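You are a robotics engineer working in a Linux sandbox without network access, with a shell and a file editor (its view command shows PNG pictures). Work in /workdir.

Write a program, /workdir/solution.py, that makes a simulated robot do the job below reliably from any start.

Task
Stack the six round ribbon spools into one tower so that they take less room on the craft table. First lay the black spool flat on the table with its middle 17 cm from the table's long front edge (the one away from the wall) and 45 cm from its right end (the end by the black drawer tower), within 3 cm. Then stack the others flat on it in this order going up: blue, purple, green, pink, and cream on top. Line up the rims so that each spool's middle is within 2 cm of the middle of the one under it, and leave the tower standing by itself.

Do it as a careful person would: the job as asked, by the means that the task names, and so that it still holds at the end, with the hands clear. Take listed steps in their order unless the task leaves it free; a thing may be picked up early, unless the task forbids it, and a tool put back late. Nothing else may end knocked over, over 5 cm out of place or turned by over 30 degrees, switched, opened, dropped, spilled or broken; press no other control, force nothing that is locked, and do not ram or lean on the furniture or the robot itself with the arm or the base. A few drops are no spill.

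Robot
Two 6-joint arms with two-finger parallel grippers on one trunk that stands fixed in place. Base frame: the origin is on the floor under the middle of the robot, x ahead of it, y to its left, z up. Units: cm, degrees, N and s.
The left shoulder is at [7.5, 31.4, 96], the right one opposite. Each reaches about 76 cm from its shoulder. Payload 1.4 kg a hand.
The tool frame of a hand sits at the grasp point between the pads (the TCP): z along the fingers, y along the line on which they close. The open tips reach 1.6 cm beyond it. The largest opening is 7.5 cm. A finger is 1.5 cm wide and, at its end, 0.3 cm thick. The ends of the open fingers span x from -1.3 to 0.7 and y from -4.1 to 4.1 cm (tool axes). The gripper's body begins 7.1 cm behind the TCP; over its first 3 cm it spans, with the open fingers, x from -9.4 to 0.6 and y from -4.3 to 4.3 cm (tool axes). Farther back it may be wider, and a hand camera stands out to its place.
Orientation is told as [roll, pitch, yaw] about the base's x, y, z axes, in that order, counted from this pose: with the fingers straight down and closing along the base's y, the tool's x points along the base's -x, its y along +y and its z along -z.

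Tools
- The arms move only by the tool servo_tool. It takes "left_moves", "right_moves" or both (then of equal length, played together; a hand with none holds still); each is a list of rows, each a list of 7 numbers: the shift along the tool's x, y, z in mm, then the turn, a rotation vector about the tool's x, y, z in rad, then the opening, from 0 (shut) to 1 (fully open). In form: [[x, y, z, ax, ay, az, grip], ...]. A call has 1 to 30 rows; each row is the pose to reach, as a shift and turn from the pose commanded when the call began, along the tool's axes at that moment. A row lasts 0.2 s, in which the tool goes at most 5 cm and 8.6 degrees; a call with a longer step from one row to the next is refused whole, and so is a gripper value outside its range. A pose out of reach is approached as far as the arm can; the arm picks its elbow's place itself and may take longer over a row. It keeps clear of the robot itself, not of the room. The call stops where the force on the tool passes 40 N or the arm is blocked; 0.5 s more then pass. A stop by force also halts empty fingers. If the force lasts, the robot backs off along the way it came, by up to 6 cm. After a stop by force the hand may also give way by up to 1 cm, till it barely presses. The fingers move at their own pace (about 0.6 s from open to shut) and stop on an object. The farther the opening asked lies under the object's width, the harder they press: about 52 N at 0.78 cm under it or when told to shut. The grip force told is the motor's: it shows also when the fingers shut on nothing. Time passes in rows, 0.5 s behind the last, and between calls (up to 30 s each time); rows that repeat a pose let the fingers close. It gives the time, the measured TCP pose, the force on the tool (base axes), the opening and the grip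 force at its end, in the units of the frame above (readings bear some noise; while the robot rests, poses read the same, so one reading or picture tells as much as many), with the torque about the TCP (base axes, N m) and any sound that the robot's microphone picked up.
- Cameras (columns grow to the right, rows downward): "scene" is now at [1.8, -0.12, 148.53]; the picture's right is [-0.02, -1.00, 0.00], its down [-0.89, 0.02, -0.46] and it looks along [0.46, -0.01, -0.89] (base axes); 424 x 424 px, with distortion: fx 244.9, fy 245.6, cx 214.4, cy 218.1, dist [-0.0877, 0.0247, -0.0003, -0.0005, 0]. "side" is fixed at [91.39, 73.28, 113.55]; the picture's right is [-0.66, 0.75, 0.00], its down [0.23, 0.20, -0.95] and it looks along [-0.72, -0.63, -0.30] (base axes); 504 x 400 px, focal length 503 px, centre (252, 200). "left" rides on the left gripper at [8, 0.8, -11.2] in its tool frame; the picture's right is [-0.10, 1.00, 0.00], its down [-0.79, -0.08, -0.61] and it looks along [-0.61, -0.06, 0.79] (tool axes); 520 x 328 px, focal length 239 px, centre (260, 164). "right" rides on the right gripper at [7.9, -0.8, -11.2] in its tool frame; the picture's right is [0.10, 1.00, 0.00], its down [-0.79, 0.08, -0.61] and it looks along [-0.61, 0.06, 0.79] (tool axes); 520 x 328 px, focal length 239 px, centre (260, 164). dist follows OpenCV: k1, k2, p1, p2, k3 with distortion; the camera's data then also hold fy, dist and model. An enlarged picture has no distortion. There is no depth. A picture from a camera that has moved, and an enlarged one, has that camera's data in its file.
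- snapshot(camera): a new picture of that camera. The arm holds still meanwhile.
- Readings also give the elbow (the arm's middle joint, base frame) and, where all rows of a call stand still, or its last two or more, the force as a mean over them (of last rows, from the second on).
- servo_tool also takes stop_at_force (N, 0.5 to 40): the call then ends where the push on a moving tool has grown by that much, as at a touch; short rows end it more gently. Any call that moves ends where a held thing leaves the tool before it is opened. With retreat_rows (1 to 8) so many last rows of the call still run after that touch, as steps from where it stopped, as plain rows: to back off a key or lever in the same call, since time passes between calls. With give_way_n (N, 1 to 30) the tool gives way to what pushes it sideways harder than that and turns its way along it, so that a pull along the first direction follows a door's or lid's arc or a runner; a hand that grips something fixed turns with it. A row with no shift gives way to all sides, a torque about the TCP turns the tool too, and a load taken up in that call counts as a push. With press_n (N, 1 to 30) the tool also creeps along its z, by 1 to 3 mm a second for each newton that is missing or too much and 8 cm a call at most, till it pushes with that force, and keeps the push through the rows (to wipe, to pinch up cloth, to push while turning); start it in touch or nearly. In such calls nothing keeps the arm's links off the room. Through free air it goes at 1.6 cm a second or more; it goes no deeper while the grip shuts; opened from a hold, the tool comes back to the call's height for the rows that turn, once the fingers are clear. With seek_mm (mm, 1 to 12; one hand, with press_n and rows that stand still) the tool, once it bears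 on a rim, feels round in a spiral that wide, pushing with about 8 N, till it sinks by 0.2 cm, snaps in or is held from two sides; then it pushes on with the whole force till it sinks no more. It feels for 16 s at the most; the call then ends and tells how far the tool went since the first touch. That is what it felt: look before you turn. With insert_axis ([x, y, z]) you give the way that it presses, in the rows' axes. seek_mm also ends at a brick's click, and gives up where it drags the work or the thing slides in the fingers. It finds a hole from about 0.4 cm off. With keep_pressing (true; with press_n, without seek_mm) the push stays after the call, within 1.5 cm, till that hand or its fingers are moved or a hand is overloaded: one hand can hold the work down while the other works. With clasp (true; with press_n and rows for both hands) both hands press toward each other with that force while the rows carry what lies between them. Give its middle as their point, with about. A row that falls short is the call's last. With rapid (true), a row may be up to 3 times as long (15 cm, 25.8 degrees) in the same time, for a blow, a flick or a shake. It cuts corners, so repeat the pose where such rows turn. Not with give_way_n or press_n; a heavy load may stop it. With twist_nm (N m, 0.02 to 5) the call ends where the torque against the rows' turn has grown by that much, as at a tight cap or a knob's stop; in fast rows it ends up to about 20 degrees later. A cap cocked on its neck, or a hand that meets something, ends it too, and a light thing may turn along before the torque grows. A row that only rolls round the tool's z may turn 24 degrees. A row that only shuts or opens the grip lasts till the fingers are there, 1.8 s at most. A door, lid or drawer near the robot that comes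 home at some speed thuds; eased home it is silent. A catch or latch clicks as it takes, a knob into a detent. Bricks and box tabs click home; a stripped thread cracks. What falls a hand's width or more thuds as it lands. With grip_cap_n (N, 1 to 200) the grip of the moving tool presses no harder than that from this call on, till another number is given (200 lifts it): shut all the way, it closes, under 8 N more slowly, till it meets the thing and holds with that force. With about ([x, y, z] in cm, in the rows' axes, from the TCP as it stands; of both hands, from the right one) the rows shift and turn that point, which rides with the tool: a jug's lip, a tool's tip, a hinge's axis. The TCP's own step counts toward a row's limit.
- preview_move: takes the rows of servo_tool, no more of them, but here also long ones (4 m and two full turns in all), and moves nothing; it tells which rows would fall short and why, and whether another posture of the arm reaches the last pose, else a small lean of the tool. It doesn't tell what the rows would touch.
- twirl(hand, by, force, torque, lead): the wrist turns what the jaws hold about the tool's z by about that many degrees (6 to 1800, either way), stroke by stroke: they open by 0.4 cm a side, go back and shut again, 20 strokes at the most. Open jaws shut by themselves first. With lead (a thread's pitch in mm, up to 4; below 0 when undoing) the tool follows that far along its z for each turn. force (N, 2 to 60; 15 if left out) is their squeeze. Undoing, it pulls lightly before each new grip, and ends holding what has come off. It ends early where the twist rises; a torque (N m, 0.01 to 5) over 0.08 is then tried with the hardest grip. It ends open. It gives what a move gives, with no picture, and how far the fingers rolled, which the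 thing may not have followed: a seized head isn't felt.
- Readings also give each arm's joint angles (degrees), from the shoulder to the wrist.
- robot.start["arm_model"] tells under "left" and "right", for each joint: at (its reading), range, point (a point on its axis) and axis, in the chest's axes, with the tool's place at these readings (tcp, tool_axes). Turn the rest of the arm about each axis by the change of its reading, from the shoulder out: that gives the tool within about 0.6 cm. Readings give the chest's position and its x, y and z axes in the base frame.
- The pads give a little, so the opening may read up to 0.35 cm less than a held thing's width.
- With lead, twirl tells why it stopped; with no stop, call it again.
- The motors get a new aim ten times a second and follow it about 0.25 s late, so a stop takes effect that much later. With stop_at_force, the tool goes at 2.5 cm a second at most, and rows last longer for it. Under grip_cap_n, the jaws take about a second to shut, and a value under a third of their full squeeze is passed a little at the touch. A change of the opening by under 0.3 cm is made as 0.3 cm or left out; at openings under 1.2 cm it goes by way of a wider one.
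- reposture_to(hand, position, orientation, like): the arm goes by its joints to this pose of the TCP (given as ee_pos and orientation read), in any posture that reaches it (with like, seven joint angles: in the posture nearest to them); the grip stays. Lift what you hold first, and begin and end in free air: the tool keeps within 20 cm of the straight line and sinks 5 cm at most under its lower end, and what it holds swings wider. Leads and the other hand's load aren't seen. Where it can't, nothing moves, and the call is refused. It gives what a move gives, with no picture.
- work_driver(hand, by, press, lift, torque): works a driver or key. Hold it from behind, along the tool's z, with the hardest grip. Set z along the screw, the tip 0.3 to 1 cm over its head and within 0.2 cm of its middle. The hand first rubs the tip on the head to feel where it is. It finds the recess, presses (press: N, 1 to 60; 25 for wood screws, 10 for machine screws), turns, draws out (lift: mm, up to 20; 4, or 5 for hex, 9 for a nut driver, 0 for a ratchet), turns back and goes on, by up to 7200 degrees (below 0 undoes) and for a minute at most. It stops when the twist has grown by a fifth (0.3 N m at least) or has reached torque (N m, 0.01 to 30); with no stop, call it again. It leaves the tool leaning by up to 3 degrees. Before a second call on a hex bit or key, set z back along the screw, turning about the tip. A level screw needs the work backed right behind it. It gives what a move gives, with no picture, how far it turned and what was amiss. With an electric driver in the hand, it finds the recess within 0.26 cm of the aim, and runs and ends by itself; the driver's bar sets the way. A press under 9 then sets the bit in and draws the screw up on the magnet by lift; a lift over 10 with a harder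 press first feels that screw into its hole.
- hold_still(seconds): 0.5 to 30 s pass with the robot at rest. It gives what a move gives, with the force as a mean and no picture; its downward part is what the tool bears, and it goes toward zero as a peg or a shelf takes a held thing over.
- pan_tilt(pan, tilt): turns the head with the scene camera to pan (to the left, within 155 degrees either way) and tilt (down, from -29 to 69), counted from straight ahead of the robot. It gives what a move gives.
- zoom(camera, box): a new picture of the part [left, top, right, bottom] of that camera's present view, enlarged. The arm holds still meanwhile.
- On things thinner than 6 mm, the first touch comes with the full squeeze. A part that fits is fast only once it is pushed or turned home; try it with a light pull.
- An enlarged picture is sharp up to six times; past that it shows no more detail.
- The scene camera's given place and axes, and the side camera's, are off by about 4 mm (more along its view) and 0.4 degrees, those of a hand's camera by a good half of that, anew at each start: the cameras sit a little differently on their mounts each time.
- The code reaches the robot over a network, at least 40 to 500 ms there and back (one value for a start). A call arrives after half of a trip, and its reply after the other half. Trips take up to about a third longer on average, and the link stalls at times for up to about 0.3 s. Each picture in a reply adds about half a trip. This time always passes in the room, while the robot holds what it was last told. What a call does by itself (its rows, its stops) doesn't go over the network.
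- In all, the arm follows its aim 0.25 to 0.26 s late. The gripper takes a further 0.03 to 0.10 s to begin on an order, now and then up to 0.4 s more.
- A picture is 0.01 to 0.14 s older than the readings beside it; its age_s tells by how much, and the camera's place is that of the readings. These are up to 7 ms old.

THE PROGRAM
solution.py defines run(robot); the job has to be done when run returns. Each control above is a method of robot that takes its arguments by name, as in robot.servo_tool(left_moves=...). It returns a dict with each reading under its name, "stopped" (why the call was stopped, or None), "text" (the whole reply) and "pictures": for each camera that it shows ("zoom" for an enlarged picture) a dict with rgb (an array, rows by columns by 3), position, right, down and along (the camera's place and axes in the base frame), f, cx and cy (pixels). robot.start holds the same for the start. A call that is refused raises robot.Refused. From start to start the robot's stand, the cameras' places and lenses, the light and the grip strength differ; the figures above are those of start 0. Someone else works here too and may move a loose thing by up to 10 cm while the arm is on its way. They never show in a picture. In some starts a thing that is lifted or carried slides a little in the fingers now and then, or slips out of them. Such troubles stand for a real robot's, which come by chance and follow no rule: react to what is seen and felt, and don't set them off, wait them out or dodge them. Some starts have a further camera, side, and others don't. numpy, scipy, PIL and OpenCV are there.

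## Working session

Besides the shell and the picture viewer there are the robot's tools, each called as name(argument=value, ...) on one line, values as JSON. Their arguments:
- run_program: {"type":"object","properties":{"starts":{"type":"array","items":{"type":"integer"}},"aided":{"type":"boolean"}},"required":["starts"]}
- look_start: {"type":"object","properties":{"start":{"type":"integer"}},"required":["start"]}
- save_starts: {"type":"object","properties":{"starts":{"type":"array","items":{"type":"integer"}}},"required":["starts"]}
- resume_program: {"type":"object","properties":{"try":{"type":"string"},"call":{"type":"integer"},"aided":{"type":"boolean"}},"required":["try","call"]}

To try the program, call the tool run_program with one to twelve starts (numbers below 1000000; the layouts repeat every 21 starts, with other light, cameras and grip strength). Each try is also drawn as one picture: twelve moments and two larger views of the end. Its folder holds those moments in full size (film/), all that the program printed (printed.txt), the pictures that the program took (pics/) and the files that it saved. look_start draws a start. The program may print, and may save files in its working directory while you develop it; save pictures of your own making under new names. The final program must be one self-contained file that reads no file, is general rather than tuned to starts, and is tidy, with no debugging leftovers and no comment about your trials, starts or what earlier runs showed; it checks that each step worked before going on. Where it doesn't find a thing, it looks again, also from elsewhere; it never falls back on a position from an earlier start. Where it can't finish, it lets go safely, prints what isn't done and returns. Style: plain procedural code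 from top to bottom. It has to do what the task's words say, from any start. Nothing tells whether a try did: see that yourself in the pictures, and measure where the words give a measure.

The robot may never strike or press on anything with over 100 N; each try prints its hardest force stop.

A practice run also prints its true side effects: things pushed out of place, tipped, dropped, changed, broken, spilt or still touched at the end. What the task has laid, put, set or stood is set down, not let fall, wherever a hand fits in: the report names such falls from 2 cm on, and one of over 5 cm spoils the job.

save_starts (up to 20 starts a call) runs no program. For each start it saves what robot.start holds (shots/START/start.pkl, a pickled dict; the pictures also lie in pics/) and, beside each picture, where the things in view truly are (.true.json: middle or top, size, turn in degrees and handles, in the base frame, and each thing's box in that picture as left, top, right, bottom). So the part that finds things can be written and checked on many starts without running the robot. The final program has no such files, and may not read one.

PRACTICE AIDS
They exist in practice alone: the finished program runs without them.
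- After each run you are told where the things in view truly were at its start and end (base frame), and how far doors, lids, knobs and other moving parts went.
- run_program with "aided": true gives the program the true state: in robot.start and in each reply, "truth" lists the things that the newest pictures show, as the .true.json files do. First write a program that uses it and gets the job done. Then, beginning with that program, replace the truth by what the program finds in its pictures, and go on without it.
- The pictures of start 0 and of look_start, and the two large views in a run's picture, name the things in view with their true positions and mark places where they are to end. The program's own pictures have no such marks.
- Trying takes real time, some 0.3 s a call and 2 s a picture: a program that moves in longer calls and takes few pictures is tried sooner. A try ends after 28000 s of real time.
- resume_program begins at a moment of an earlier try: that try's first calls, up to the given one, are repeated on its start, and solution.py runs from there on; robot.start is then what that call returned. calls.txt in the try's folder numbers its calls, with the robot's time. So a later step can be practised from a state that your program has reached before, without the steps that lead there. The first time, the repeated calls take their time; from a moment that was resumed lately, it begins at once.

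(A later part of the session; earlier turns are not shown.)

```bash
cd /workdir; ls; ls runs; cat runs/006_start0/trace.txt | head -150
```

```text
dev
pics
runs
shots
solution.py
src
start0
003_start0
004_start0
004_start1
004_start2
005_start0
005_start1
005_start10
005_start11
005_start2
005_start3
005_start4
005_start5
005_start6
005_start7
005_start8
005_start9
006_start0
  #1 2.0 l n=7 last=[-6.35 -3.57  2.05] g=1.0 pos=[29.05, 46.09, 99.91] ori=[-0.3, -14.5, 35.0] F=[2.2, 2.4, 2.2] w=7.49 gf=0.0 q4=101.3  
  #2 4.9 r n=11 last=[ -2.95 -37.39   0.04] g=1.0 pos=[28.93, -46.02, 99.82] ori=[-0.4, -14.8, -35.1] F=[-2.2, 1.8, -1.7] w=7.49 gf=0.1 q4=102.0  
  #3 pan_tilt {'pan': -2, 'tilt': 58}
     truth [([52.0, 24.0, 75.9], 0), ([52.0, 0.0, 75.9], 0), ([39.0, 12.0, 75.9], 0), ([43.0, -12.0, 75.9], 0), ([41.0, 0.0, 75.9], 0), ([41.0, 24.0, 75.9], 0)]
  #4 snapshot {'camera': 'scene'}
     truth [([52.0, 24.0, 75.9], 0), ([52.0, 0.0, 75.9], 0), ([39.0, 12.0, 75.9], 0), ([43.0, -12.0, 75.9], 0), ([41.0, 0.0, 75.9], 0), ([41.0, 24.0, 75.9], 0)]
  #5 zoom {'camera': 'scene', 'box': [74, 79, 356, 360]}
     truth [([52.0, 24.0, 75.9], 0), ([52.0, 0.0, 75.9], 0), ([39.0, 12.0, 75.9], 0), ([43.0, -12.0, 75.9], 0), ([41.0, 0.0, 75.9], 0), ([41.0, 24.0, 75.9], 0)]
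 find_all_spools() = {pink:<top [41.05 -0.58 76.92] lean 0.9 q 0.92>, cream:<top [41.07 23.55 76.91] lean 0.9 q 0.91>, blue:<top [52.07 -0.61 77.01] lean 1.1 q 0.90>, purple:<top [38.97 11.47 76.91] lean 3.1 q 0.90>, green:<top [ 42.96 -12.62  77.  ] lean 2.4 q 0.87>, black:<top [52.09 23.49 76.92] lean 0.2 q 0.80>}
 find_goal() = [49.97 11.38 75.  ]
  #6 zoom {'camera': 'scene', 'box': [108, 174, 178, 244]}
     truth [([52.0, 24.0, 75.9], 0), ([52.0, 0.0, 75.9], 0), ([39.0, 12.0, 75.9], 0), ([43.0, -12.0, 75.9], 0), ([41.0, 0.0, 75.9], 0), ([41.0, 24.0, 75.9], 0)]
>pick(left, black, <top [52.45 23.69 76.49] lean 0.6 q 0.90>, -7.74, 20)
  #7 11.2 l n=13 last=[  2.83 -27.01  16.17] g=1.0 pos=[45.82, 24.62, 84.09] ori=[0.9, -21.0, -7.6] F=[1.0, -1.1, 2.2] w=7.49 gf=0.1 q4=106.0  
  #8 zoom {'camera': 'left', 'box': [100, 0, 420, 202]}
     truth [([52.0, 24.0, 75.9], 0), ([52.0, 0.0, 75.9], 0), ([39.0, 12.0, 75.9], 0), ([43.0, -12.0, 75.9], 0), ([41.0, 0.0, 75.9], 0), ([41.0, 24.0, 75.9], 0)]
 fit_mount() = ([-0.43  0.21  0.14], 0.95)
 sight_spool() = <top [52.21 24.05 76.97] lean 1.6 q 0.90 tool [-3.49  0.12  8.94] n [-0.34 -0.01 -0.94]>
 learn_skew() = None [ 1.14  0.84 -0.42]
  #9 13.1 l n=5 last=[-0.62  0.06  4.93] g=1.0 pos=[47.71, 24.51, 79.48] ori=[1.4, -20.4, -8.1] F=[-4.1, -0.1, 1.4] w=7.49 gf=0.1 q4=103.5  
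 settle(left, [48.17 24.45 79.71], R, (0.50, 0.20, 0.40)) = True
  #10 zoom {'camera': 'left', 'box': [130, 45, 390, 209]}
     truth [([52.0, 24.0, 75.9], 0), ([52.0, 0.0, 75.9], 0), ([39.0, 12.0, 75.9], 0), ([43.0, -12.0, 75.9], 0), ([41.0, 0.0, 75.9], 0), ([41.0, 24.0, 75.9], 0)]
 fit_mount() = ([-0.43  0.2   0.16], 1.00)
 sight_spool() = <top [52.07 23.9  76.97] lean 0.3 q 0.91 tool [-3.33 -0.05  3.85] n [-0.34 -0.   -0.94]>
 learn_skew() = None [ 1.32  0.77 -0.25]
  #11 14.6 l n=3 last=[-0.42 -0.1   2.45] g=1.0 pos=[49.02, 24.35, 77.31] ori=[1.4, -20.5, -8.2] F=[-7.8, 0.8, 2.1] w=7.49 gf=0.1 q4=100.8  
 settle(left, [48.94 24.3  77.33], R, (0.40, 0.08, 0.20)) = True
  #12 zoom {'camera': 'left', 'box': [130, 45, 390, 209]}
     truth [([52.0, 24.0, 75.9], 0), ([52.0, 0.0, 75.9], 0), ([39.0, 12.0, 75.9], 0), ([43.0, -12.0, 75.9], 0), ([41.0, 0.0, 75.9], 0), ([41.0, 24.0, 75.9], 0)]
 fit_mount() = ([-0.43  0.2   0.14], 0.98)
 sight_spool() = <top [52.04 23.8  77.  ] lean 0.4 q 0.93 tool [-2.79 -0.1   1.31] n [-0.34  0.   -0.94]>
 learn_skew() = None [1.57 0.69 0.38]
  #13 16.1 l n=3 last=[-2.52 -0.18  1.  ] g=1.0 pos=[51.96, 23.83, 77.38] ori=[1.6, -21.3, -7.8] F=[-5.8, 1.2, 0.5] w=7.49 gf=0.0 q4=91.9  
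  #14 17.0 l n=1 last=[ 0.3  -0.06  0.02] g=1.0 pos=[51.65, 23.8, 77.34] ori=[1.4, -20.4, -7.4] F=[-4.5, 1.1, 0.7] w=7.49 gf=0.1 q4=91.5  
 settle(left, [51.68 23.81 77.25], R, (0.25, 0.15, 0.20)) = True
  #15 zoom {'camera': 'left', 'box': [130, 45, 390, 209]}
     truth [([52.1, 24.0, 75.9], 0), ([52.0, 0.0, 75.9], 0), ([39.0, 12.0, 75.9], 0), ([43.0, -12.0, 75.9], 0), ([41.0, 0.0, 75.9], 0), ([41.0, 24.0, 75.9], 0)]
 fit_mount() = ([-0.44  0.2   0.16], 0.89)
 sight_spool() = <top [52.04 23.63 77.05] lean 0.3 q 0.91 tool [-0.3  -0.15  0.39] n [-0.34  0.   -0.94]>
 learn_skew() = None [1.57 0.63 0.36]
  #16 18.6 l n=2 last=[0. 0. 0.] g=0.0 pos=[51.73, 23.8, 77.28] ori=[1.3, -20.4, -7.1] F=[-3.5, 1.3, 1.4] w=6.98 gf=23.2 q4=91.3  
<pick = <top [52.04 23.63 77.05] lean 0.2 q 0.91 tool [-0.3  -0.15  0.39] n [-0.34  0.   -0.94]>
>put(left, black, <top [52.04 23.63 77.05] lean 0.2 q 0.91 tool [-0.3  -0.15  0.39] n [-0.34  0.   -0.94]>, [49.57 11.31 75.56], None, -22.95, 20)
  #17 21.1 l n=9 last=[ -0.44 -12.3   -4.22] g=0.0 pos=[49.12, 11.6, 81.16] ori=[1.3, -20.2, -22.4] F=[-6.5, 3.7, 0.4] w=6.98 gf=23.2 q4=85.8  
  #18 zoom {'camera': 'left', 'box': [100, 0, 420, 202]}
     truth [([49.5, 11.9, 79.6], 0), ([52.0, 0.0, 75.9], 0), ([39.0, 12.0, 75.9], 0), ([43.0, -12.0, 75.9], 0), ([41.0, 0.0, 75.9], 0), ([41.0, 24.0, 75.9], 0)]
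 sight_spool() = <top [49.46 11.43 80.87] lean 0.4 q 0.95 tool [-0.28 -0.01  0.39] n [-0.33 -0.   -0.94]>
  #19 22.6 l n=3 last=[ 0.78 -0.14  2.51] g=0.0 pos=[49.26, 11.45, 78.47] ori=[1.3, -19.5, -22.4] F=[-4.9, 2.3, 0.8] w=6.98 gf=23.1 q4=85.8  
 settle(left, [49.21 11.48 78.53], R, (0.20, 0.15, 0.40)) = True
  #20 23.4 l n=1 last=[ 0.37 -0.01  0.87] g=0.0 pos=[49.55, 11.33, 77.9] ori=[1.3, -20.0, -22.6] F=[4.7, -1.2, 0.7] w=6.98 gf=22.9 q4=86.0  
  #21 24.2 l n=1 last=[ 0.47 -0.    0.22] g=0.0 pos=[49.26, 11.44, 77.43] ori=[1.4, -20.0, -22.6] F=[2.5, -0.5, 0.6] w=7.02 gf=23.0 q4=87.3  
 settle(left, [49.21 11.48 77.53], R, (0.40, 0.30, 0.20)) = True
  #22 25.5 l n=2 last=[0. 0. 0.] g=1.0 pos=[49.11, 11.54, 77.28] ori=[1.4, -19.8, -22.6] F=[1.2, -0.1, 1.1] w=7.49 gf=0.0 q4=87.6  
  #23 27.1 l n=5 last=[-0.04  0.11 -4.  ] g=1.0 pos=[47.78, 12.11, 80.09] ori=[1.4, -19.1, -22.7] F=[7.7, -3.2, -2.3] w=7.49 gf=0.1 q4=90.1  
<put = True
  #24 30.6 l n=14 last=[ 22.21  24.71 -28.17] g=1.0 pos=[28.59, 45.88, 100.5] ori=[1.5, -16.7, 35.6] F=[-1.8, -2.3, -3.6] w=7.49 gf=0.0 q4=102.8  
  #25 zoom {'camera': 'scene', 'box': [74, 79, 356, 360]}
     truth [([49.7, 11.9, 75.9], 0), ([52.0, 0.0, 75.9], 0), ([39.0, 12.0, 75.9], 0), ([43.0, -12.0, 75.9], 0), ([41.0, 0.0, 75.9], 0), ([41.0, 24.0, 75.9], 0)]
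 find_all_spools() = {black:<top [49.81 11.31 76.87] lean 1.2 q 0.96>, pink:<top [41.05 -0.58 76.92] lean 1.0 q 0.92>, purple:<top [38.97 11.47 76.91] lean 3.2 q 0.91>, blue:<top [52.07 -0.61 77.01] lean 1.1 q 0.90>, cream:<top [41.11 23.59 76.82] lean 1.1 q 0.89>, green:<top [ 42.96 -12.63  77.01] lean 2.2 q 0.86>}
  #26 zoom {'camera': 'scene', 'box': [174, 171, 247, 244]}
     truth [([49.7, 11.9, 75.9], 0), ([52.0, 0.0, 75.9], 0), ([39.0, 12.0, 75.9], 0), ([43.0, -12.0, 75.9], 0), ([41.0, 0.0, 75.9], 0), ([41.0, 24.0, 75.9], 0)]
  #27 zoom {'camera': 'scene', 'box': [141, 177, 213, 250]}
     truth [([49.7, 11.9, 75.9], 0), ([52.0, 0.0, 75.9], 0), ([39.0, 12.0, 75.9], 0), ([43.0, -12.0, 75.9], 0), ([41.0, 0.0, 75.9], 0), ([41.0, 24.0, 75.9], 0)]
>pick(left, blue, <top [51.44 -0.58 77.95] lean 0.9 q 0.98>, -33.94, 22)
  #28 36.5 l n=18 last=[ 14.69 -44.98  10.34] g=1.0 pos=[45.91, 3.15, 86.19] ori=[0.2, -22.8, -32.7] F=[-4.3, 2.3, 1.1] w=7.49 gf=0.1 q4=80.2  
  #29 zoom {'camera': 'left', 'box': [100, 0, 420, 202]}
     truth [([49.7, 11.9, 75.9], 0), ([52.0, 0.0, 75.9], 0), ([39.0, 12.0, 75.9], 0), ([43.0, -12.0, 75.9], 0), ([41.0, 0.0, 75.9], 0), ([41.0, 24.0, 75.9], 0)]
 fit_mount() = ([-0.43  0.22  0.13], 1.00)
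 sight_spool() = <top [51.8  -0.59 77.4 ] lean 1.0 q 0.98 tool [-3.21  0.29 10.74] n [-0.36 -0.01 -0.93]>
 learn_skew() = None [1.54 0.78 0.59]
  #30 38.8 l n=7 last=[-0.39  0.11  6.7 ] g=1.0 pos=[48.04, 1.71, 79.89] ori=[0.6, -22.6, -33.5] F=[-9.8, 5.4, 1.2] w=7.49 gf=0.0 q4=75.9  
 settle(left, [48.47  1.66 80.17], R, (0.50, 0.20, 0.40)) = True
  #31 zoom {'camera': 'left', 'box': [130, 45, 390, 209]}
     truth [([49.7, 11.9, 75.9], 0), ([52.0, 0.0, 75.9], 0), ([39.0, 12.0, 75.9], 0), ([43.0, -12.0, 75.9], 0), ([41.0, 0.0, 75.9], 0), ([41.0, 24.0, 75.9], 0)]
 fit_mount() = ([-0.44  0.21  0.11], 0.97)
 sight_spool() = <top [51.82 -0.62 77.37] lean 0.6 q 0.94 tool [-3.2   0.21  3.93] n [-0.36 -0.   -0.93]>
 learn_skew() = None [1.55 0.78 0.85]
  #32 40.3 l n=3 last=[-0.32  0.12  2.53] g=1.0 pos=[49.07, 1.16, 77.63] ori=[0.8, -23.0, -33.2] F=[-5.2, 3.2, 1.4] w=7.49 gf=0.0 q4=73.2  
 settle(left, [49.18  1.13 77.68], R, (0.40, 0.08, 0.20)) = True
  #33 zoom {'camera': 'left', 'box': [130, 45, 390, 209]}
     truth [([49.7, 11.9, 75.9], 0), ([52.0, 0.0, 75.9], 0), ([39.0, 12.0, 75.9], 0), ([43.0, -12.0, 75.9], 0), ([41.0, 0.0, 75.9], 0), ([41.0, 24.0, 75.9], 0)]
 fit_mount() = ([-0.43  0.21  0.1 ], 0.94)
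 sight_spool() = <top [51.83 -0.63 77.42] lean 0.4 q 0.95 tool [-2.95  0.09  1.43] n [-0.37 -0.   -0.93]>
 learn_skew() = None [1.53 0.8  0.89]
  #34 41.8 l n=3 last=[-2.7   0.    1.13] g=1.0 pos=[51.87, -0.58, 77.73] ori=[0.8, -23.8, -33.0] F=[-10.7, 8.1, 1.0] w=7.49 gf=0.1 q4=58.2  
  #35 42.6 l n=1 last=[ 0.37 -0.06 -0.07] g=1.0 pos=[51.66, -0.53, 77.67] ori=[0.9, -23.2, -33.0] F=[-2.3, 0.9, 1.2] w=7.49 gf=0.0 q4=57.8  
 settle(left, [51.53 -0.43 77.64], R, (0.25, 0.15, 0.20)) = True
  #36 zoom {'camera': 'left', 'box': [130, 45, 390, 209]}
     truth [([49.7, 11.9, 75.9], 0), ([52.0, 0.0, 75.9], 0), ([39.0, 12.0, 75.9], 0), ([43.0, -12.0, 75.9], 0), ([41.0, 0.0, 75.9], 0), ([41.0, 24.0, 75.9], 0)]
 fit_mount() = ([-0.43  0.21  0.11], 0.79)
 sight_spool() = <top [51.8  -0.67 77.43] lean 0.3 q 0.94 tool [-0.1  -0.02  0.24] n [-0.38  0.   -0.93]>
 learn_skew() = None [1.53 0.82 1.  ]
  #37 44.2 l n=2 last=[0. 0. 0.] g=0.0 pos=[51.65, -0.55, 77.67] ori=[0.9, -23.2, -32.7] F=[-1.4, -0.2, 1.6] w=6.83 gf=26.1 q4=57.8  
<pick = <top [51.79 -0.67 77.43] lean 0.3 q 0.94 tool [-0.1  -0.02  0.24] n [-0.38  0.   -0.93]>
>put(left, blue, <top [51.79 -0.67 77.43] lean 0.3 q 0.94 tool [-0.1  -0.02  0.24] n [-0.38  0.   -0.93]>, [49.79 11.21 77.  ], black, -23.30, 22)
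  #38 46.8 l n=10 last=[ 5.55  9.   -7.47] g=0.0 pos=[49.15, 11.45, 81.27] ori=[2.0, -21.1, -22.6] F=[4.1, -2.6, -2.4] w=6.83 gf=25.9 q4=86.8  
  #39 zoom {'camera': 'left', 'box': [100, 0, 420, 202]}
     truth [([49.7, 11.9, 75.9], 0), ([49.3, 11.8, 79.6], 2), ([39.0, 12.0, 75.9], 0), ([43.0, -12.0, 75.9], 0), ([41.0, 0.0, 75.9], 0), ([41.0, 24.0, 75.9], 0)]
 sight_spool() = <top [49.29 11.51 81.01] lean 1.0 q 0.85 tool [-0.07  0.02  0.27] n [-0.36  0.   -0.93]>
 sight_spool() = None
  #40 48.1 l n=2 last=[-0.01 -0.05  1.45] g=0.0 pos=[49.83, 11.2, 81.18] ori=[1.7, -23.1, -22.4] F=[-3.7, 1.1, 1.7] w=6.83 gf=25.4 q4=87.4  
  #41 49.1 l n=2 last=[ 0.67 -0.06  1.08] g=0.0 pos=[49.61, 11.28, 79.85] ori=[1.1, -21.7, -22.2] F=[-2.3, -0.1, 2.2] w=6.83 gf=25.6 q4=87.1  
 settle(left, [49.64 11.25 79.92], R, (0.20, 0.15, 0.40)) = True
  #42 50.0 l n=1 last=[ 0.31 -0.03  0.88] g=0.0 pos=[49.96, 11.14, 79.32] ori=[1.1, -22.3, -22.2] F=[-3.2, 0.3, 2.4] w=6.83 gf=25.6 q4=87.1  
  #43 50.8 l n=1 last=[ 0.47 -0.02  0.24] g=0.0 pos=[49.91, 11.17, 79.22] ori=[1.1, -22.4, -22.2] F=[1.9, -1.2, 3.2] w=6.83 gf=25.4 q4=87.4  
 settle(left, [49.64 11.25 78.92], R, (0.40, 0.30, 0.20)) = True
  #44 51.8 l n=2 last=[0. 0. 0.] g=1.0 pos=[49.8, 11.16, 79.1] ori=[1.1, -22.3, -22.2] F=[0.4, -0.5, 1.6] w=7.49 gf=0.3 q4=87.7  
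  #45 53.2 l n=4 last=[-0.06  0.11 -4.  ] g=1.0 pos=[48.45, 11.78, 81.46] ori=[1.1, -21.2, -22.3] F=[5.2, -3.8, -2.0] w=7.49 gf=0.0 q4=89.6  
<put = True
  #46 56.7 l n=14 last=[ 22.18  24.82 -28.02] g=1.0 pos=[28.65, 45.71, 100.73] ori=[1.6, -16.2, 36.2] F=[-2.2, -3.1, -3.5] w=7.49 gf=0.1 q4=101.9  
  #47 zoom {'camera': 'scene', 'box': [74, 79, 356, 360]}
     truth [([49.7, 11.9, 75.9], 0), ([50.1, 11.5, 77.7], 0), ([39.0, 12.0, 75.9], 0), ([43.0, -12.0, 75.9], 0), ([41.0, 0.0, 75.9], 0), ([41.0, 24.0, 75.9], 0)]
 find_all_spools() = {pink:<top [41.05 -0.58 76.92] lean 1.0 q 0.91>, cream:<top [41.11 23.59 76.82] lean 1.0 q 0.90>, purple:<top [38.97 11.47 76.91] lean 3.1 q 0.90>, green:<top [ 42.95 -12.62  77.  ] lean 2.6 q 0.86>, blue:<top [49.02 10.62 80.52] lean 1.3 q 0.84>, black:<top [72.5  40.09 80.46] lean 0.5 q 0.71>}
  #48 zoom {'camera': 'scene', 'box': [136, 202, 214, 280]}
     truth [([49.7, 11.9, 75.9], 0), ([50.1, 11.5, 77.7], 0), ([39.0, 12.0, 75.9], 0), ([43.0, -12.0, 75.9], 0), ([41.0, 0.0, 75.9], 0), ([41.0, 24.0, 75.9], 0)]
  #49 zoom {'camera': 'scene', 'box': [139, 173, 213, 248]}
     truth [([49.7, 11.9, 75.9], 0), ([50.1, 11.5, 77.7], 0), ([39.0, 12.0, 75.9], 0), ([43.0, -12.0, 75.9], 0), ([41.0, 0.0, 75.9], 0), ([41.0, 24.0, 75.9], 0)]
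>pick(left, purple, <top [38.75 11.42 77.54] lean 0.3 q 1.00>, -29.57, 20)
  #50 61.6 l n=14 last=[ 18.74 -27.66  10.39] g=1.0 pos=[32.91, 15.04, 85.13] ori=[0.6, -21.4, -28.0] F=[-2.4, 1.3, 2.6] w=7.49 gf=0.0 q4=129.5  
  #51 zoom {'camera': 'left', 'box': [100, 0, 420, 202]}
     truth [([49.7, 11.9, 75.9], 0), ([50.1, 11.5, 77.7], 0), ([39.0, 12.0, 75.9], 0), ([43.0, -12.0, 75.9], 0), ([41.0, 0.0, 75.9], 0), ([41.0, 24.0, 75.9], 0)]
 fit_mount() = ([-0.42  0.22  0.15], 0.98)
 sight_spool() = <top [38.95 11.72 77.14] lean 0.4 q 0.97 tool [-3.71  0.15  9.86] n [-0.34 -0.   -0.94]>
 learn_skew() = None [1.52 0.86 1.03]
  #52 63.7 l n=6 last=[-0.83 -0.04  5.88] g=1.0 pos=[34.97, 13.88, 79.64] ori=[0.9, -20.7, -28.5] F=[-6.0, 1.5, 1.5] w=7.49 gf=0.1 q4=128.4  
  #53 64.6 l n=1 last=[-0.63  0.08 -0.1 ] g=1.0 pos=[35.75, 13.49, 80.04] ori=[0.9, -21.3, -28.5] F=[-5.3, 2.5, 1.7] w=7.49 gf=0.0 q4=126.7  
 settle(left, [35.49 13.69 79.95], R, (0.50, 0.20, 0.40)) = True
  #54 zoom {'camera': 'left', 'box': [130, 45, 390, 209]}
     truth [([49.7, 11.9, 75.9], 0), ([50.1, 11.5, 77.7], 0), ([39.0, 12.0, 75.9], 0), ([43.0, -12.0, 75.9], 0), ([41.0, 0.0, 75.9], 0), ([41.0, 24.0, 75.9], 0)]
 fit_mount() = ([-0.43  0.21  0.13], 0.95)
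 sight_spool() = <top [38.96 11.73 77.16] lean 0.1 q 0.95 tool [-2.45  0.07  3.98] n [-0.35 -0.   -0.94]>
 learn_skew() = None [1.48 0.85 1.01]
  #55 66.0 l n=3 last=[0.45 0.01 2.55] g=1.0 pos=[36.09, 13.35, 77.6] ori=[1.0, -20.8, -28.7] F=[-4.2, 1.0, 1.7] w=7.49 gf=0.0 q4=126.7  
 settle(left, [36.22 13.29 77.5 ], R, (0.40, 0.08, 0.20)) = True
  #56 zoom {'camera': 'left', 'box': [130, 45, 390, 209]}
     truth [([49.7, 11.9, 75.9], 0), ([50.1, 11.5, 77.7], 0), ([40.0, 8.3, 75.9], 0), ([43.0, -12.0, 75.9], 0), ([41.0, 0.0, 75.9], 0), ([41.0, 24.0, 75.9], 0)]
 fit_mount() = ([-0.43  0.2   0.12], 0.95)
 sight_spool() = None
<pick = None
  #57 67.3 l n=2 last=[0. 0. 0.] g=1.0 pos=[36.12, 13.36, 77.56] ori=[1.0, -20.8, -28.7] F=[-3.6, 0.4, 2.0] w=7.49 gf=0.1 q4=126.7  
  #58 70.9 l n=15 last=[ 12.52  25.71 -28.32] g=1.0 pos=[28.99, 45.79, 99.77] ori=[1.4, -16.7, 36.0] F=[-1.6, -2.2, -1.1] w=7.49 gf=0.1 q4=104.0  
  #59 zoom {'camera': 'scene', 'box': [74, 79, 356, 360]}
     truth [([49.7, 11.9, 75.9], 0), ([50.1, 11.5, 77.7], 0), ([40.0, 8.3, 75.9], 0), ([43.0, -12.0, 75.9], 0), ([41.0, 0.0, 75.9], 0), ([41.0, 24.0, 75.9], 0)]
 find_all_spools() = {cream:<top [41.08 23.55 76.9 ] lean 0.9 q 0.93>, pink:<top [41.06 -0.58 76.92] lean 1.0 q 0.91>, purple:<top [39.99  7.77 76.93] lean 2.4 q 0.89>, green:<top [ 42.96 -12.62  77.01] lean 2.2 q 0.86>, blue:<top [49.03 10.62 80.52] lean 1.2 q 0.84>, black:<top [72.5  40.08 80.46] lean 0.5 q 0.72>}
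  #60 zoom {'camera': 'scene', 'box': [209, 190, 285, 266]}
     truth [([49.7, 11.9, 75.9], 0), ([50.1, 11.5, 77.7], 0), ([40.0, 8.3, 75.9], 0), ([43.0, -12.0, 75.9], 0), ([41.0, 0.0, 75.9], 0), ([41.0, 24.0, 75.9], 0)]
  #61 zoom {'camera': 'scene', 'box': [138, 170, 213, 245]}
     truth [([49.7, 11.9, 75.9], 0), ([50.1, 11.5, 77.7], 0), ([40.0, 8.3, 75.9], 0), ([43.0, -12.0, 75.9], 0), ([41.0, 0.0, 75.9], 0), ([41.0, 24.0, 75.9], 0)]
Traceback (most recent call last):
```

```bash
cd /workdir; cat src/a_vision.py src/b_survey.py
```

```text
"""Stack six ribbon spools into one tower on the craft table.

The head camera finds the table's corner and the spools and checks the tower after every step.
A spool is barely narrower than the open jaws, so the hand camera guides each grasp: the fingers
go down behind the spool's middle and slide forward around it. Lengths are in cm, in the base frame.
"""
import cv2
import numpy as np
from scipy.optimize import linear_sum_assignment
from scipy.spatial.transform import Rotation

ORDER = ["black", "blue", "purple", "green", "pink", "cream"]
FROM_FRONT, FROM_END = 17.0, 45.0
RADIUS, THICK = 3.6, 1.8
BOARD = 2.5  # thickness of the table top, whose lower front edge is the one that stands out
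STAND_SHADE = 22.0  # the robot's own stand hides what is nearer than this from the head
UP = np.array([0.0, 0.0, 1.0])

# A face's brightness, redness and blueness, in the measures of make_view.
FACES = {"black": (4.15, -0.03, 0.03), "blue": (5.25, -0.15, 0.1), "purple": (5.2, 0.23, 0.26),
         "green": (5.1, -0.19, -0.17), "pink": (5.3, 0.35, 0.09), "cream": (5.35, 0.03, -0.11)}
FACE_WEIGHTS = np.array([0.3, 1.0, 1.0])

# One finger's outline as the hand camera sees it, in the tool frame, y counted from the pad.
FINGER_EDGES = [np.array([[0.5, 0.36, 1.4], [0.5, 0.595, 0.16], [0.5, 0.825, -1.09], [0.5, 1.285, -2.21]]),
                np.array([[0.1, 0.0, 1.33], [-0.49, 0.0, 1.27], [-1.54, 0.0, 0.1], [-2.31, 0.0, -0.99]]),
                np.array([[0.5, 0.08, 1.58], [0.5, 0.26, 1.58]])]
FINGER_SHAPE = np.array([[0.5, 0.0, 1.65], [0.5, 0.35, 1.65], [0.5, 0.85, -1.1], [0.5, 2.5, -5.3],
                         [0.5, 2.5, -7.1], [-3.0, 2.5, -7.1], [-6.0, 0.0, -6.3], [-1.5, 0.0, 0.1], [-0.5, 0.0, 1.3]])
PALM_SHAPE = np.array([[0.5, -4.5, -6.4], [0.5, 4.5, -6.4], [-3.0, 4.5, -9.5], [-3.0, -4.5, -9.5]])


# ---------------------------------------------------------------- geometry and pictures

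def norm(v):
    return np.linalg.norm(v, axis=-1)


def unit(v):
    return v / norm(v)[..., None]


def turn(rotvec):
    return Rotation.from_rotvec(rotvec).as_matrix()


def swing(a, b):
    """The shortest rotation vector that takes the direction a to b."""
    axis = np.cross(a, b)
    return axis / max(norm(axis), 1e-9) * np.arctan2(norm(axis), a @ b)


def lean(normal):
    return np.degrees(norm(swing(normal, UP)))


def ring(normal, count):
    """Unit vectors all round a plane."""
    angles = np.arange(count) * 2 * np.pi / count
    return np.c_[np.cos(angles), np.sin(angles), np.zeros(count)] @ turn(swing(UP, normal)).T


def make_view(picture):
    """A picture as log brightness, redness and blueness, with its camera."""
    rgb = cv2.GaussianBlur(picture["rgb"].astype(np.float32), (0, 0), 0.8) + 20
    log = np.log(rgb)
    colour = np.dstack([log.mean(2), 1.3 * (log[..., 0] - log[..., 1]), 1.3 * (log[..., 2] - log[..., 1])])
    return {"rgb": rgb, "colour": colour, "free": np.ones(colour.shape[:2], np.float32), "f": picture["f"],
            "middle": np.array([picture["cx"], picture["cy"]]), "at": np.array(picture["position"], float),
            "axes": np.array([picture["right"], picture["down"], picture["along"]], float)}


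def project(view, points):
    local = (points - view["at"]) @ view["axes"].T
    return local[..., :2] / np.maximum(local[..., 2:], 0.5) * view["f"] + view["middle"]


def sample(image, pixels):
    """Image values at any array of pixel places; zero outside the picture."""
    flat = (pixels.reshape(-1, 2) - 0.5).astype(np.float32)
    grid = np.resize(flat, (len(flat) // 1024 + 1, 1024, 2))
    values = cv2.remap(image, grid, None, cv2.INTER_LINEAR, borderMode=cv2.BORDER_CONSTANT)
    return values.reshape(-1, *image.shape[2:])[:len(flat)].reshape(*pixels.shape[:-1], *image.shape[2:])


def across(pixels):
    """Unit normals of a line of pixels."""
    return unit(np.gradient(pixels, axis=0)[:, ::-1] * [1, -1] + 1e-9)


def find_edges(view, pixels, normals, reach):
    """For each outline point: the offset of the nearby edge along its normal, and a weight for it."""
    steps = np.linspace(-reach - 1, reach + 1, int(4 * reach) + 5)
    places = pixels[:, None] + normals[:, None] * steps[:, None]
    values = sample(view["rgb"], places)
    change = (values[:, 4:] - values[:, :-4]) / (values.mean(1, keepdims=True) + 1)
    change = np.hypot(change.mean(2), 1.3 * norm(change[..., ::2] - change[..., 1:2]))
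    best = (change * (1 - 0.5 * (steps[2:-2] / reach) ** 2)).argmax(1).clip(1, change.shape[1] - 2)
    before, peak, after = (change[np.arange(len(best)), best + k] for k in (-1, 0, 1))
    finer = np.clip(0.5 * (after - before) / np.maximum(2 * peak - before - after, 1e-6), -1, 1)
    offsets = steps[best + 2] + finer * (steps[1] - steps[0])
    visible = sample(view["free"], places).min(1) > 0.99
    return offsets, np.clip((peak - 0.03) / 0.08, 0, 1) * visible, visible


def fit_outline(view, outline, spread, reaches):
    """Fits the parameters of outline(q) -> (pixels, normals, used) to the picture's edges.

    The parameters are expected within spread of zero. Gives them, the share of the visible outline
    that lies on edges, and the share of the outline that is visible."""
    q = np.zeros(len(spread))
    for reach in reaches:
        pixels, normals, used = outline(q)
        offsets, weights, visible = find_edges(view, pixels, normals, reach)
        slopes = np.array([((outline(q + step)[0] - pixels) * normals).sum(1) for step in np.diag(spread) * 0.01]).T * 100
        step = np.zeros(len(q))
        for scale in reach * np.array([1.0, 0.6, 0.4, 0.3, 0.25, 0.25]):
            trust = weights * used / (1 + ((offsets - slopes @ step) / scale) ** 2) ** 2 / (reach + 1) ** 2
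            step = np.linalg.solve(slopes.T * trust @ slopes + np.eye(len(q)), slopes.T * trust @ offsets - q / spread)
        q = q + step * spread
    seen = visible & used
    on_edge = (weights * (abs(offsets - slopes @ step) < 0.6 * reach))[seen].sum()
    return q, on_edge / max(seen.sum(), 1), seen.sum() / max(used.sum(), 1)


# ---------------------------------------------------------------- finding spools

def face_error(colour, name):
    return norm((colour - FACES[name]) * FACE_WEIGHTS)


def disc_scores(view, middles, normal, names):
    """How much the picture looks like the face of one of the named spools at each of these places."""
    spokes = ring(normal, 20)
    pixels = project(view, middles[:, None, None] + np.array([1.6, 3.15, 4.05])[:, None, None] * spokes)
    core, inside, outside = np.moveaxis(sample(view["colour"], pixels), 1, 0)
    free = sample(view["free"], pixels) > 0.99
    face = (core * free[:, 0, :, None]).sum(1) / np.maximum(free[:, 0].sum(1), 1)[:, None]
    rim = np.minimum(norm(outside - inside) / 0.35, 1) - np.minimum(norm((inside - face[:, None]) * FACE_WEIGHTS) / 0.25, 1)
    seen = free[:, 1] & free[:, 2]
    error = np.min([face_error(face, name) for name in names], axis=0)
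    return (rim * seen).sum(1) / np.maximum(seen.sum(1), 12) - 2 * np.maximum(error - 0.2, 0)


def fit_spool(view, middle, normal, play=(1.0, 1.0, 1.0), tip=8.0):
    """Fits both flanges of a spool to the picture. Its place is the middle of its upper face."""
    plane = ring(normal, 4)[:2]

    def placed(q):
        return middle + q[:3], turn(q[3:] @ plane) @ normal

    def outline(q):
        top, axis = placed(q)
        spokes = RADIUS * ring(axis, 72)
        upper, lower = top + spokes, top - THICK * axis + spokes
        rays = lower - view["at"]
        through_top = lower - rays * (THICK / np.maximum(-rays @ axis, 1e-3))[:, None]
        shown = (norm(through_top - top) > RADIUS + 0.25) & (spokes @ (view["at"] - top) > 0)
        upper, lower = project(view, upper), project(view, lower)
        return np.vstack([upper, lower]), np.vstack([across(upper), across(lower)]), np.r_[np.ones(72, bool), shown]

    pixels_per_cm = view["f"] / norm(middle - view["at"])
    reaches = [max(cm * pixels_per_cm, 1.5) for cm in (0.5, 0.4, 0.3, 0.2, 0.12, 0.07, 0.07)]
    q, quality, seen = fit_outline(view, outline, np.r_[play, np.radians([tip, tip])], reaches)
    top, axis = placed(q)
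    pixels = project(view, top + np.array([0.9, 1.9, 2.9])[:, None, None] * ring(axis, 16))
    colours = sample(view["colour"], pixels)[sample(view["free"], pixels) > 0.99]
    if len(colours) < 8:
        return {"top": top, "normal": axis, "colour": np.zeros(3), "quality": 0.0}
    colour = np.median(colours, axis=0)
    even = np.mean(norm((colours - colour) * FACE_WEIGHTS) < 0.15)
    return {"top": top, "normal": axis, "colour": colour, "quality": quality * even * min(seen / 0.4, 1)}


def grid(middle, half, step):
    axes = [np.arange(-(h // s), h // s + 1) * s for h, s in zip(half, step)]
    return middle + np.stack(np.meshgrid(*axes), -1).reshape(-1, 3)


def best_places(places, scores, count, apart):
    """The best scoring places that lie some way from each other."""
    found = []
    while len(found) < count and scores.max() > 0.15:
        found.append(places[scores.argmax()])
        scores = np.where(norm(places - found[-1]) < apart, -1, scores)
    return found


def find_spool(view, name, middle, normal=UP, half=(2.5, 2.5, 1.6), tip=8.0):
    """The named spool near a place, or None."""
    places = grid(middle, half, (0.3, 0.3, 0.5))
    fits = [fit_spool(view, place, normal, tip=tip)
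            for place in best_places(places, disc_scores(view, places, normal, [name]), 3, 0.9)]
    fits = [fit for fit in fits if fit["quality"] > 0.5 and face_error(fit["colour"], name) < 0.33]
    return max(fits, key=lambda fit: fit["quality"], default=None)


# ---------------------------------------------------------------- the fingers in the hand camera

def finger_outline(view, width):
    """Both fingers' outlines in a view whose camera is given in the tool frame."""
    lines = []
    for side in (1, -1):
        for edge in FINGER_EDGES:
            along = np.linspace(0, len(edge) - 1, 6 * len(edge) - 9)
            points = np.array([np.interp(along, np.arange(len(edge)), column) for column in edge.T]).T
            lines.append(project(view, (points + [0, width / 2, 0]) * [1, side, 1]))
    return np.vstack(lines), np.vstack([across(line) for line in lines]), np.ones(sum(map(len, lines)), bool)


def fit_mount(view, width):
    """How far the hand camera truly sits from its given place, from the outline of the open fingers."""
    pixels, normals, _ = finger_outline(view, width)
    cm_per_pixel = norm(view["at"]) / view["f"]
    shifts = grid(np.zeros(3), (1.0, 1.0, 0), (0.06, 0.06, 1))
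    moved = pixels + shifts[:, None, :2] / cm_per_pixel
    gap = normals * 0.1 / cm_per_pixel
    contrast = norm(sample(view["colour"], moved + gap) - sample(view["colour"], moved - gap))
    rough = -shifts[np.minimum(contrast, 0.4).mean(1).argmax()] @ view["axes"]
    q, quality, _ = fit_outline(view, lambda q: finger_outline({**view, "at": view["at"] + rough + q}, width),
                                np.full(3, 0.5), [max(cm / cm_per_pixel, 1.5) for cm in (0.25, 0.18, 0.12, 0.08, 0.08)])
    return rough + q, quality


def mask_fingers(view, width):
    """Marks what the gripper hides, in a view whose camera is given in the tool frame."""
    for shape in [(FINGER_SHAPE + [0, width / 2, 0]) * [1, side, 1] for side in (1, -1)] + [PALM_SHAPE]:
        corners = project(view, shape).round().astype(np.int32)
        cv2.fillPoly(view["free"], [corners], 0)
        cv2.polylines(view["free"], [corners], True, 0, int(view["f"] / 80))


# ---------------------------------------------------------------- the table in the head camera

def find_all_spools(view, table):
    """Every spool whose face shows, by name."""
    fits = []
    for height in table + THICK * np.array([1.0, 3.0, 5.0]):
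        places = grid(np.array([47.0, 0.0, height]), (27, 48, 0), (0.35, 0.35, 1))
        colours = sample(view["colour"], project(view, places))
        places = places[np.min([face_error(colours, name) for name in ORDER], axis=0) < 0.3]
        if len(places):
            scores = disc_scores(view, places, UP, ORDER)
            fits += [fit_spool(view, place, UP, (0.7, 0.7, 0.7)) for place in best_places(places, scores, 9, 2.5)]
    found = []
    for fit in sorted(fits, key=lambda fit: -fit["quality"]):
        apart = [norm(unit(fit["top"] - view["at"]) - unit(other["top"] - view["at"])) > 0.03 for other in found]
        if fit["quality"] > 0.6 and all(apart):
            found.append(fit)
    errors = np.array([[face_error(fit["colour"], name) + 0.3 * (1 - fit["quality"]) for name in ORDER] for fit in found])
    pairs = zip(*linear_sum_assignment(np.minimum(errors, 0.4).reshape(-1, len(ORDER))))
    return {ORDER[j]: found[i] for i, j in pairs if errors[i, j] < 0.4}


def edge_strength(view, starts, along, outward, length):
    """The colour step across straight lines that begin at these points, averaged piece by piece."""
    line = starts[:, None] + np.linspace(1, length, 60)[:, None] * along
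    sides = []
    for sign in (1, -1):
        pixels = project(view, line + sign * np.array([0.3, 0.55, 0.8])[:, None, None, None] * outward)
        sides.append((sample(view["colour"], pixels).mean(0), sample(view["free"], pixels).min(0) > 0.99))
    step = (sides[0][0] - sides[1][0]) * (sides[0][1] & sides[1][1])[..., None]
    return np.tanh(norm(step.reshape(len(starts), 10, 6, 3).mean(2) * [0.2, 1, 1]) / 0.2).mean(1)


def find_goal(view, table, spools):
    """Where the tower is to stand, from the table's front edge and right end; None if they don't show."""
    tops = np.array([[*spool["top"][:2], table] for spool in spools.values()])
    middle = tops.mean(0)
    candidates = []
    for angle in np.radians(np.arange(-20, 20.1, 0.5)):
        inward, leftward, _ = turn(angle * UP).T
        depths = np.arange(((tops - middle) @ inward).min() - 2, STAND_SHADE - middle[0], -0.2)
        widths = np.arange(((tops - middle) @ leftward).min() - 2, -65, -0.2)
        if len(depths) == 0 or len(widths) == 0:
            continue
        underside = middle - BOARD * UP - 25 * leftward
        front = edge_strength(view, underside + depths[:, None] * inward, leftward, -inward, 55)
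        on_front = middle + depths[front.argmax()] * inward
        end = edge_strength(view, on_front + widths[:, None] * leftward, inward, -leftward, 45)
        corner = on_front + widths[end.argmax()] * leftward
        candidates.append((front.max(), end.max(), corner + FROM_FRONT * inward + FROM_END * leftward))
    front, end, goal = max(candidates, key=lambda c: c[0] + c[1], default=(0, 0, None))
    return goal if min(front, end) > 0.45 else None
```

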